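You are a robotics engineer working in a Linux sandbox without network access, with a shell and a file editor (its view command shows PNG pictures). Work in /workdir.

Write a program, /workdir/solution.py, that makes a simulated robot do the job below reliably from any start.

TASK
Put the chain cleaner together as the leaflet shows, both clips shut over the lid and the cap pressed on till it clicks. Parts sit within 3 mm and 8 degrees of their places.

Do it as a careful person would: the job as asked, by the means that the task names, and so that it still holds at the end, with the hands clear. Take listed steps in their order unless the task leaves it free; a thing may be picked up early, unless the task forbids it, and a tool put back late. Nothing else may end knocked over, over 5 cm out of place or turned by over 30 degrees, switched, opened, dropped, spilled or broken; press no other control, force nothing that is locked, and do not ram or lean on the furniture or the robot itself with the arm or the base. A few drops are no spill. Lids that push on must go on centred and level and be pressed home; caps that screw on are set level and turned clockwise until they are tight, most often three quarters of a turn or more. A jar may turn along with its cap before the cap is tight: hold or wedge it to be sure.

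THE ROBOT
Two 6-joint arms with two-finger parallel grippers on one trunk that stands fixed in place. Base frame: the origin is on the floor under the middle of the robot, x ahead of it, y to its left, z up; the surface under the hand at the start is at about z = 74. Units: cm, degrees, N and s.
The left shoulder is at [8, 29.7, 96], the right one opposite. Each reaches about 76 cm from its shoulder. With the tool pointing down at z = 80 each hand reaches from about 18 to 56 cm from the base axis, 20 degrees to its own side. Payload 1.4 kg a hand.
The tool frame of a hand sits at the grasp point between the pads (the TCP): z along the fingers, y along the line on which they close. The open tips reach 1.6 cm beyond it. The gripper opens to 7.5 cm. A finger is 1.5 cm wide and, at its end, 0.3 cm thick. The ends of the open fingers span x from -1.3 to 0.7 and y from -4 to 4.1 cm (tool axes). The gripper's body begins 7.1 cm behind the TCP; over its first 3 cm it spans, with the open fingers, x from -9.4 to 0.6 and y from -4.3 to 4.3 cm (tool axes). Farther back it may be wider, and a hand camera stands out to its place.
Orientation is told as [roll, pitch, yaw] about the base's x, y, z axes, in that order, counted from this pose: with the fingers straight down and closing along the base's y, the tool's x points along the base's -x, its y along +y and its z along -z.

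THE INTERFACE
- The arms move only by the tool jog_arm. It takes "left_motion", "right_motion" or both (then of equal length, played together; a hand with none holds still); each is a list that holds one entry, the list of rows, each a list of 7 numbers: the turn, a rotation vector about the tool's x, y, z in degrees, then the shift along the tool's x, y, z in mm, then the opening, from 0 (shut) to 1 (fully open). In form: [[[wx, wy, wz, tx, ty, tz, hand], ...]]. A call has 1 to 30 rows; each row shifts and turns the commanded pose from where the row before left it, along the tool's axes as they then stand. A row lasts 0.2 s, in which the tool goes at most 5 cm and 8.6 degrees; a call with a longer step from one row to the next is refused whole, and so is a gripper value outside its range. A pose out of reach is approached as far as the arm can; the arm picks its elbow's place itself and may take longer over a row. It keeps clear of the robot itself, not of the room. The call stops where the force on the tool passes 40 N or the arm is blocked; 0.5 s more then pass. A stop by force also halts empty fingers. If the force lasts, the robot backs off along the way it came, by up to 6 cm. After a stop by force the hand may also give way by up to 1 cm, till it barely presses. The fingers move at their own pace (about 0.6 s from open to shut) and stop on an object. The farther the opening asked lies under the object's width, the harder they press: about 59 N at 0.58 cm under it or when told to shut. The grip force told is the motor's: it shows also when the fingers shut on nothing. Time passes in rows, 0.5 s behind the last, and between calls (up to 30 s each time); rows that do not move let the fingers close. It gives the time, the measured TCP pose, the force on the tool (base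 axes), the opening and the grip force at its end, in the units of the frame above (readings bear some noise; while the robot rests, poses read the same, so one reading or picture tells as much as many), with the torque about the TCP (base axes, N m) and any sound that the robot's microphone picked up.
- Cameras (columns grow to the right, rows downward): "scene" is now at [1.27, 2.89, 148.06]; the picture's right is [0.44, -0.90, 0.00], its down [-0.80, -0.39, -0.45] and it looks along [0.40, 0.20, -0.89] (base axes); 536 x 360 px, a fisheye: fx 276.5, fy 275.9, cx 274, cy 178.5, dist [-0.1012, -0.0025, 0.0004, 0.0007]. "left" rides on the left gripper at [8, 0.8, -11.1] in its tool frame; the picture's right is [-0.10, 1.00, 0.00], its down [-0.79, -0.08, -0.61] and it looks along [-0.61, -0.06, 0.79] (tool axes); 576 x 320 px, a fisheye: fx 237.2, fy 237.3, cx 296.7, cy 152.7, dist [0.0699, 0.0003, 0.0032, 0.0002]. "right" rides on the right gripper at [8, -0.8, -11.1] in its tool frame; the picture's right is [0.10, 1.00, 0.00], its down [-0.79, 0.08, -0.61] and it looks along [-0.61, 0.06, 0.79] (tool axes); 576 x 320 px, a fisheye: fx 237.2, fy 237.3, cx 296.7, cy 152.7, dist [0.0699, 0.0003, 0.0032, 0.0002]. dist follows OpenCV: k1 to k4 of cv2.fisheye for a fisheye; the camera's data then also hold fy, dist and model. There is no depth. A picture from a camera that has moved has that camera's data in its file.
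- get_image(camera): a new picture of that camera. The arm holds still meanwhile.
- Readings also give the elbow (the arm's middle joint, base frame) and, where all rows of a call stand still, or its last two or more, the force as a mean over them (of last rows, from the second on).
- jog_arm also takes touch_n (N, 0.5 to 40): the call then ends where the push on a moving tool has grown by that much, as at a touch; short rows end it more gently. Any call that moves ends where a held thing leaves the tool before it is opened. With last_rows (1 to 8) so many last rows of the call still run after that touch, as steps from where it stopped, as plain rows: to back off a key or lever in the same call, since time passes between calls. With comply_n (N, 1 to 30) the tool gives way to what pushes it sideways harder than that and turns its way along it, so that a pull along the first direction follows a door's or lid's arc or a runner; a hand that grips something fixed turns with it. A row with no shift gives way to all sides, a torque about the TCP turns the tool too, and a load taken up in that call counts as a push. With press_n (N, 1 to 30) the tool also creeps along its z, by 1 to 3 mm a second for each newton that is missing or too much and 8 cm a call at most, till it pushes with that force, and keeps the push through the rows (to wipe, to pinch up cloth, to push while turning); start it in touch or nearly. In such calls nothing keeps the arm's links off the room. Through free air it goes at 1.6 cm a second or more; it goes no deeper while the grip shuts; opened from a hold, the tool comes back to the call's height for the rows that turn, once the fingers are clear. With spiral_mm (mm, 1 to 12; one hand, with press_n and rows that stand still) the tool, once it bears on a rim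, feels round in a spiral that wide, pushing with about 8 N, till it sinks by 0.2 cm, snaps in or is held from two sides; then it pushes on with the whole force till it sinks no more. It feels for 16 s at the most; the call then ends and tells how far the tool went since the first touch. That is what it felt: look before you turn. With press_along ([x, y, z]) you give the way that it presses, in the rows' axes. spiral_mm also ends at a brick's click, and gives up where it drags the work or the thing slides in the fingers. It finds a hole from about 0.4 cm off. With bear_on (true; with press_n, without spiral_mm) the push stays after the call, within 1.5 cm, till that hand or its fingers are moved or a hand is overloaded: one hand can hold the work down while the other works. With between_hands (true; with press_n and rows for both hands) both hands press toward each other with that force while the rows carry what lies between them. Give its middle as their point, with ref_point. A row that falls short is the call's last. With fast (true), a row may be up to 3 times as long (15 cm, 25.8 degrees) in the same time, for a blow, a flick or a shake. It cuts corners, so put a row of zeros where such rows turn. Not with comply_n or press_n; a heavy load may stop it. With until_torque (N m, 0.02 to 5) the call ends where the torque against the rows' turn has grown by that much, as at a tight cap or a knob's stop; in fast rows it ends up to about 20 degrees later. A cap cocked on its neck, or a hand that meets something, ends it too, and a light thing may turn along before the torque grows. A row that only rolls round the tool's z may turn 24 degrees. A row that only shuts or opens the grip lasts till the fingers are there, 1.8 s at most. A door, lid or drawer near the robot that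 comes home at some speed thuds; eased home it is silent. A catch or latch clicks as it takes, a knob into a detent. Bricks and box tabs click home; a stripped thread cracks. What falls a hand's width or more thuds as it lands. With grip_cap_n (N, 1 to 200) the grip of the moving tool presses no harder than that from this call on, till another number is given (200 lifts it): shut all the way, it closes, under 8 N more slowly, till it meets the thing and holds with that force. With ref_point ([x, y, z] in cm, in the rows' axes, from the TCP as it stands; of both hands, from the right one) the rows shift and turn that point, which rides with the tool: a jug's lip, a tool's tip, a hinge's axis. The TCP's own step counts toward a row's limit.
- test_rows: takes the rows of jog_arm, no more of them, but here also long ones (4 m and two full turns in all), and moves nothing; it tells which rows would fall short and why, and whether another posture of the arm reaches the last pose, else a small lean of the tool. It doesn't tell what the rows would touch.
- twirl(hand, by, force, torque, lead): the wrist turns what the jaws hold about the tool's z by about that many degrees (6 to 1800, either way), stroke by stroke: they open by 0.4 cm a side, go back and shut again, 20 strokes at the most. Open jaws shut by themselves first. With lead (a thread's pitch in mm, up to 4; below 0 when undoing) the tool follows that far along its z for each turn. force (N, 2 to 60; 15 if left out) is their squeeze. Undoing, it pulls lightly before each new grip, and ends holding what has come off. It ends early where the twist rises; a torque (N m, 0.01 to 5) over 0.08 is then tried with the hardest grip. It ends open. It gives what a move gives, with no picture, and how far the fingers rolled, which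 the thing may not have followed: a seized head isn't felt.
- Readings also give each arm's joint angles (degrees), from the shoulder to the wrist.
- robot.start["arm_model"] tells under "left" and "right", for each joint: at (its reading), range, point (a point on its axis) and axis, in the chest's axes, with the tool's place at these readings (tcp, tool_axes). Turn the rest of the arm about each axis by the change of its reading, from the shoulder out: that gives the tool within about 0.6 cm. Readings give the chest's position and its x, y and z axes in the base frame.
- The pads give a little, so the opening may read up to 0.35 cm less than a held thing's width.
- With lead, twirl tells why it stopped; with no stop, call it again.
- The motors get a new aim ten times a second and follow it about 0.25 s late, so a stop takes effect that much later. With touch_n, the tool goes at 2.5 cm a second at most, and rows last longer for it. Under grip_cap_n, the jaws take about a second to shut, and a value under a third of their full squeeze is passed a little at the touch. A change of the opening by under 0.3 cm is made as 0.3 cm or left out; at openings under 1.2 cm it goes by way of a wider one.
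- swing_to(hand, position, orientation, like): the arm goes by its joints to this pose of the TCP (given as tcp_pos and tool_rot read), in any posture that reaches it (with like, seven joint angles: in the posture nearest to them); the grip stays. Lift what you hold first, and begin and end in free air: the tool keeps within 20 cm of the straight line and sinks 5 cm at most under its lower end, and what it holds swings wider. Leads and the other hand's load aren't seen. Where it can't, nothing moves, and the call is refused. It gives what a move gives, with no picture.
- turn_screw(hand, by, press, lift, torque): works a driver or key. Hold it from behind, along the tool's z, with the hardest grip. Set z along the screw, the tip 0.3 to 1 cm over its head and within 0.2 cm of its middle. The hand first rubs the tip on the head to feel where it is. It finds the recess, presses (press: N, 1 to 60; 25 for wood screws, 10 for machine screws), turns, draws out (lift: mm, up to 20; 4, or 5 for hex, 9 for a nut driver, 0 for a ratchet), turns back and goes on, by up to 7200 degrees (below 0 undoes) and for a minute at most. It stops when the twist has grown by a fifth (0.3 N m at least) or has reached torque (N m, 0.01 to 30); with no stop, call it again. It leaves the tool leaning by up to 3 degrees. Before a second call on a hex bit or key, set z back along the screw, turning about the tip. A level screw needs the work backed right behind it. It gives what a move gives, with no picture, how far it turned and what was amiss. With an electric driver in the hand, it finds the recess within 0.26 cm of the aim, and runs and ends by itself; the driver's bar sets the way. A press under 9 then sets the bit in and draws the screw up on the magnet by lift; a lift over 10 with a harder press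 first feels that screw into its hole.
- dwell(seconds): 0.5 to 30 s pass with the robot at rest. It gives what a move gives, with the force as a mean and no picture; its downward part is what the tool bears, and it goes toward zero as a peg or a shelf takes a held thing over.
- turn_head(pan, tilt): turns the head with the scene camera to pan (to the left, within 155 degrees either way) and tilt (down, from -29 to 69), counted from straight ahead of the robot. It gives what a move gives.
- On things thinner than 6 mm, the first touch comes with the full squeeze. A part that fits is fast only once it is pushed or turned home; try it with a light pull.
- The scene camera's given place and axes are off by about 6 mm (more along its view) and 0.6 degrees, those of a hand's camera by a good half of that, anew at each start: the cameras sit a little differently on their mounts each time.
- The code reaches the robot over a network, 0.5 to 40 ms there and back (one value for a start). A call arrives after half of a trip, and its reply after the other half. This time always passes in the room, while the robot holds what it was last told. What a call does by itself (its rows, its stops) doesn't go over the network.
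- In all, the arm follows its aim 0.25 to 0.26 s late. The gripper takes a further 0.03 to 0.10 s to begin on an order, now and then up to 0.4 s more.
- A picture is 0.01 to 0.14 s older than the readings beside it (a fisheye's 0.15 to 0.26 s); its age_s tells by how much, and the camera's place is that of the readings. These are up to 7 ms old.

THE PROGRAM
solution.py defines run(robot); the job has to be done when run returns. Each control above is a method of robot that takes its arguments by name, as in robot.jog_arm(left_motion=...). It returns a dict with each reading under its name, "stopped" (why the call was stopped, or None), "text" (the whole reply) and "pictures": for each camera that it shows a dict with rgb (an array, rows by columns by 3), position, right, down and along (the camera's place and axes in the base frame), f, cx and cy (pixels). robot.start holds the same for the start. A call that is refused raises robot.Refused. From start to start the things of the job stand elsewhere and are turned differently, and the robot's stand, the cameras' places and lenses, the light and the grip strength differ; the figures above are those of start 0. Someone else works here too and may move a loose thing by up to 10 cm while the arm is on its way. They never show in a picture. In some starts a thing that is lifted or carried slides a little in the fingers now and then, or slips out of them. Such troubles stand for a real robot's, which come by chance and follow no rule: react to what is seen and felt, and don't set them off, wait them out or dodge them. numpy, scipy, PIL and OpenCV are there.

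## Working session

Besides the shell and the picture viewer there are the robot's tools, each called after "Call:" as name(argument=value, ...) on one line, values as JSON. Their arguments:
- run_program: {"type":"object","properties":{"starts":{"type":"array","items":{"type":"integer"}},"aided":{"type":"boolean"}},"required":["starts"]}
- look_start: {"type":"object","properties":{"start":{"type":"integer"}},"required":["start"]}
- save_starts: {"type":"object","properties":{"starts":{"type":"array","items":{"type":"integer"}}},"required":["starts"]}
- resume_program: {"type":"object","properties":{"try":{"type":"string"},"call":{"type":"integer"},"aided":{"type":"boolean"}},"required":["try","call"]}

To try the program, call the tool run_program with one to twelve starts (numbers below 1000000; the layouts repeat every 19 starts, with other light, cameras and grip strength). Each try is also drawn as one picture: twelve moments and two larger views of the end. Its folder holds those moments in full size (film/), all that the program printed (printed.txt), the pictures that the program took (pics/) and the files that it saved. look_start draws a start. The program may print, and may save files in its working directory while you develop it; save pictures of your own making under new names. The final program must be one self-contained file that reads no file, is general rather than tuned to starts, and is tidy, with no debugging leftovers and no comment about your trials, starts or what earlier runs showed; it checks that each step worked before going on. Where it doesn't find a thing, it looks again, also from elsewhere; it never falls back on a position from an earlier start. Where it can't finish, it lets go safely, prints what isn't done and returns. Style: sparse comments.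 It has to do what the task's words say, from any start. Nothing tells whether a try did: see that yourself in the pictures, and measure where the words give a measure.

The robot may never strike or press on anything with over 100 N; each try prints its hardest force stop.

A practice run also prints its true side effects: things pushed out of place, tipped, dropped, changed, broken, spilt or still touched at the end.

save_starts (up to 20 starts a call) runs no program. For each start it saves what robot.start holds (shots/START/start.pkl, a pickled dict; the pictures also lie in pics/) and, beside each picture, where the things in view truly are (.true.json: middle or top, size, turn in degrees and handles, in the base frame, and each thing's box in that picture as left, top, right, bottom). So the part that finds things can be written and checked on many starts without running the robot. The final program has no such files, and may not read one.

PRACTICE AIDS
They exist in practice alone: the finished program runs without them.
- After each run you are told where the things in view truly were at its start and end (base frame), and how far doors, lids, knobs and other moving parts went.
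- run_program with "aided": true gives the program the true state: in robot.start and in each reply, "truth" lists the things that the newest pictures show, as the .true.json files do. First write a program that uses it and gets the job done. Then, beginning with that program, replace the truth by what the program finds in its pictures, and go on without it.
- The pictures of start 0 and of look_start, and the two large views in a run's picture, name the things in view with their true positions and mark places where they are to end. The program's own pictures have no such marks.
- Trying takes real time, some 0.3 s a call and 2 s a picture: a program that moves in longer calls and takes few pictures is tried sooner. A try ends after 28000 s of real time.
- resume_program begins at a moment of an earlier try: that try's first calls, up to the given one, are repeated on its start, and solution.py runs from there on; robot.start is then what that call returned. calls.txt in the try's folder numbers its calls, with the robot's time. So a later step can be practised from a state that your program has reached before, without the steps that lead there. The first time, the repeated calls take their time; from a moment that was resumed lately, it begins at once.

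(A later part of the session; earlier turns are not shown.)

View /workdir/tmp/s.png

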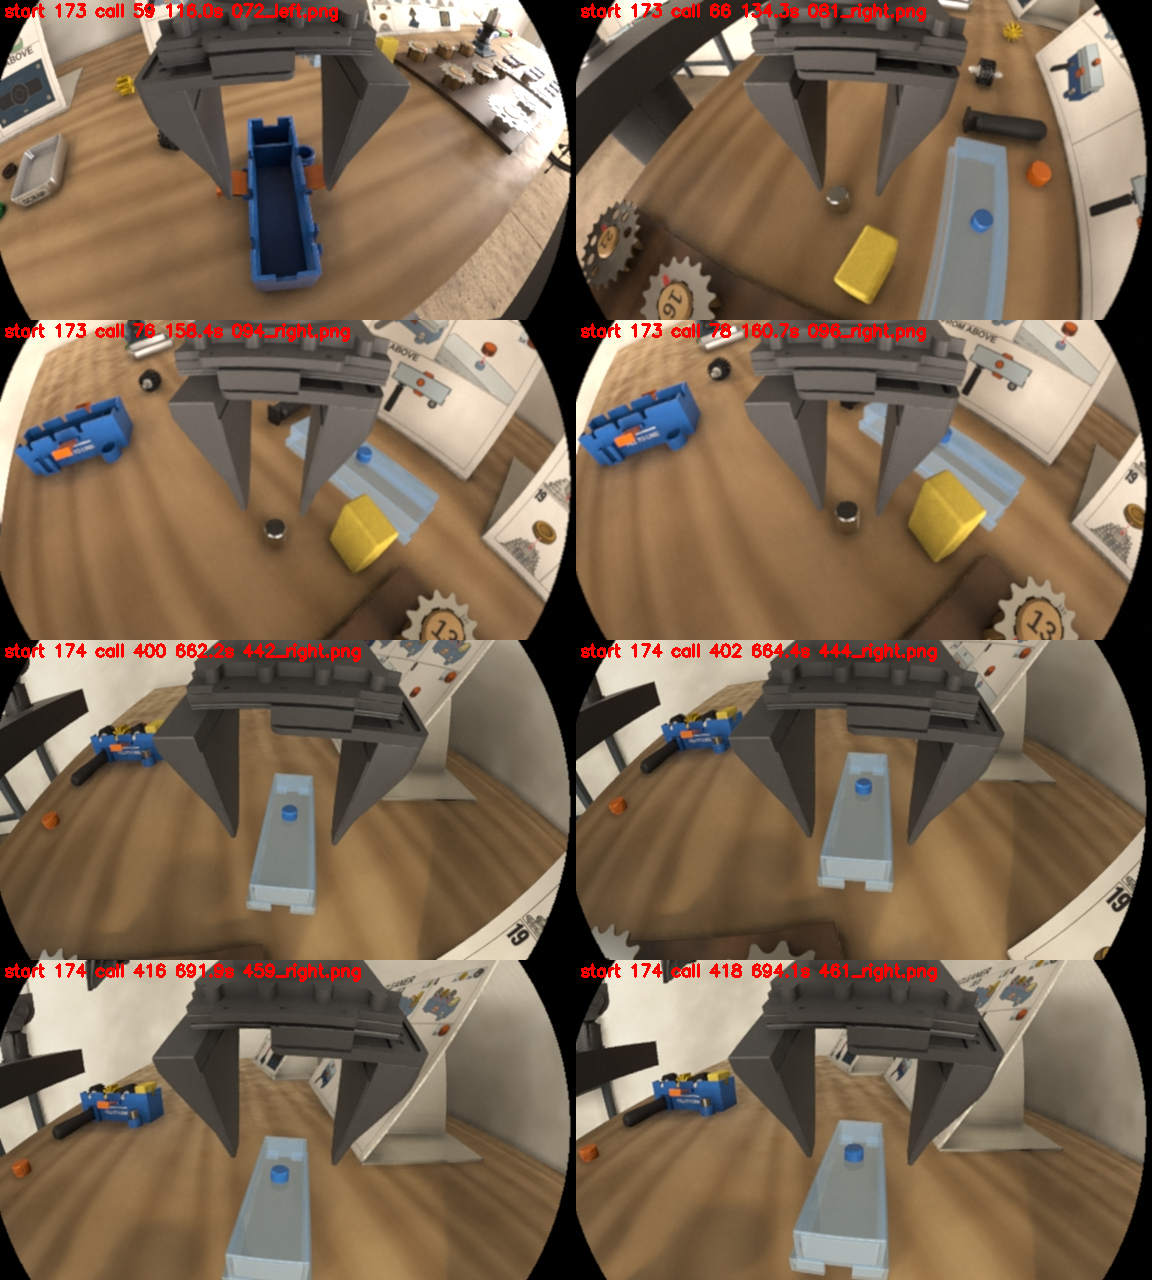

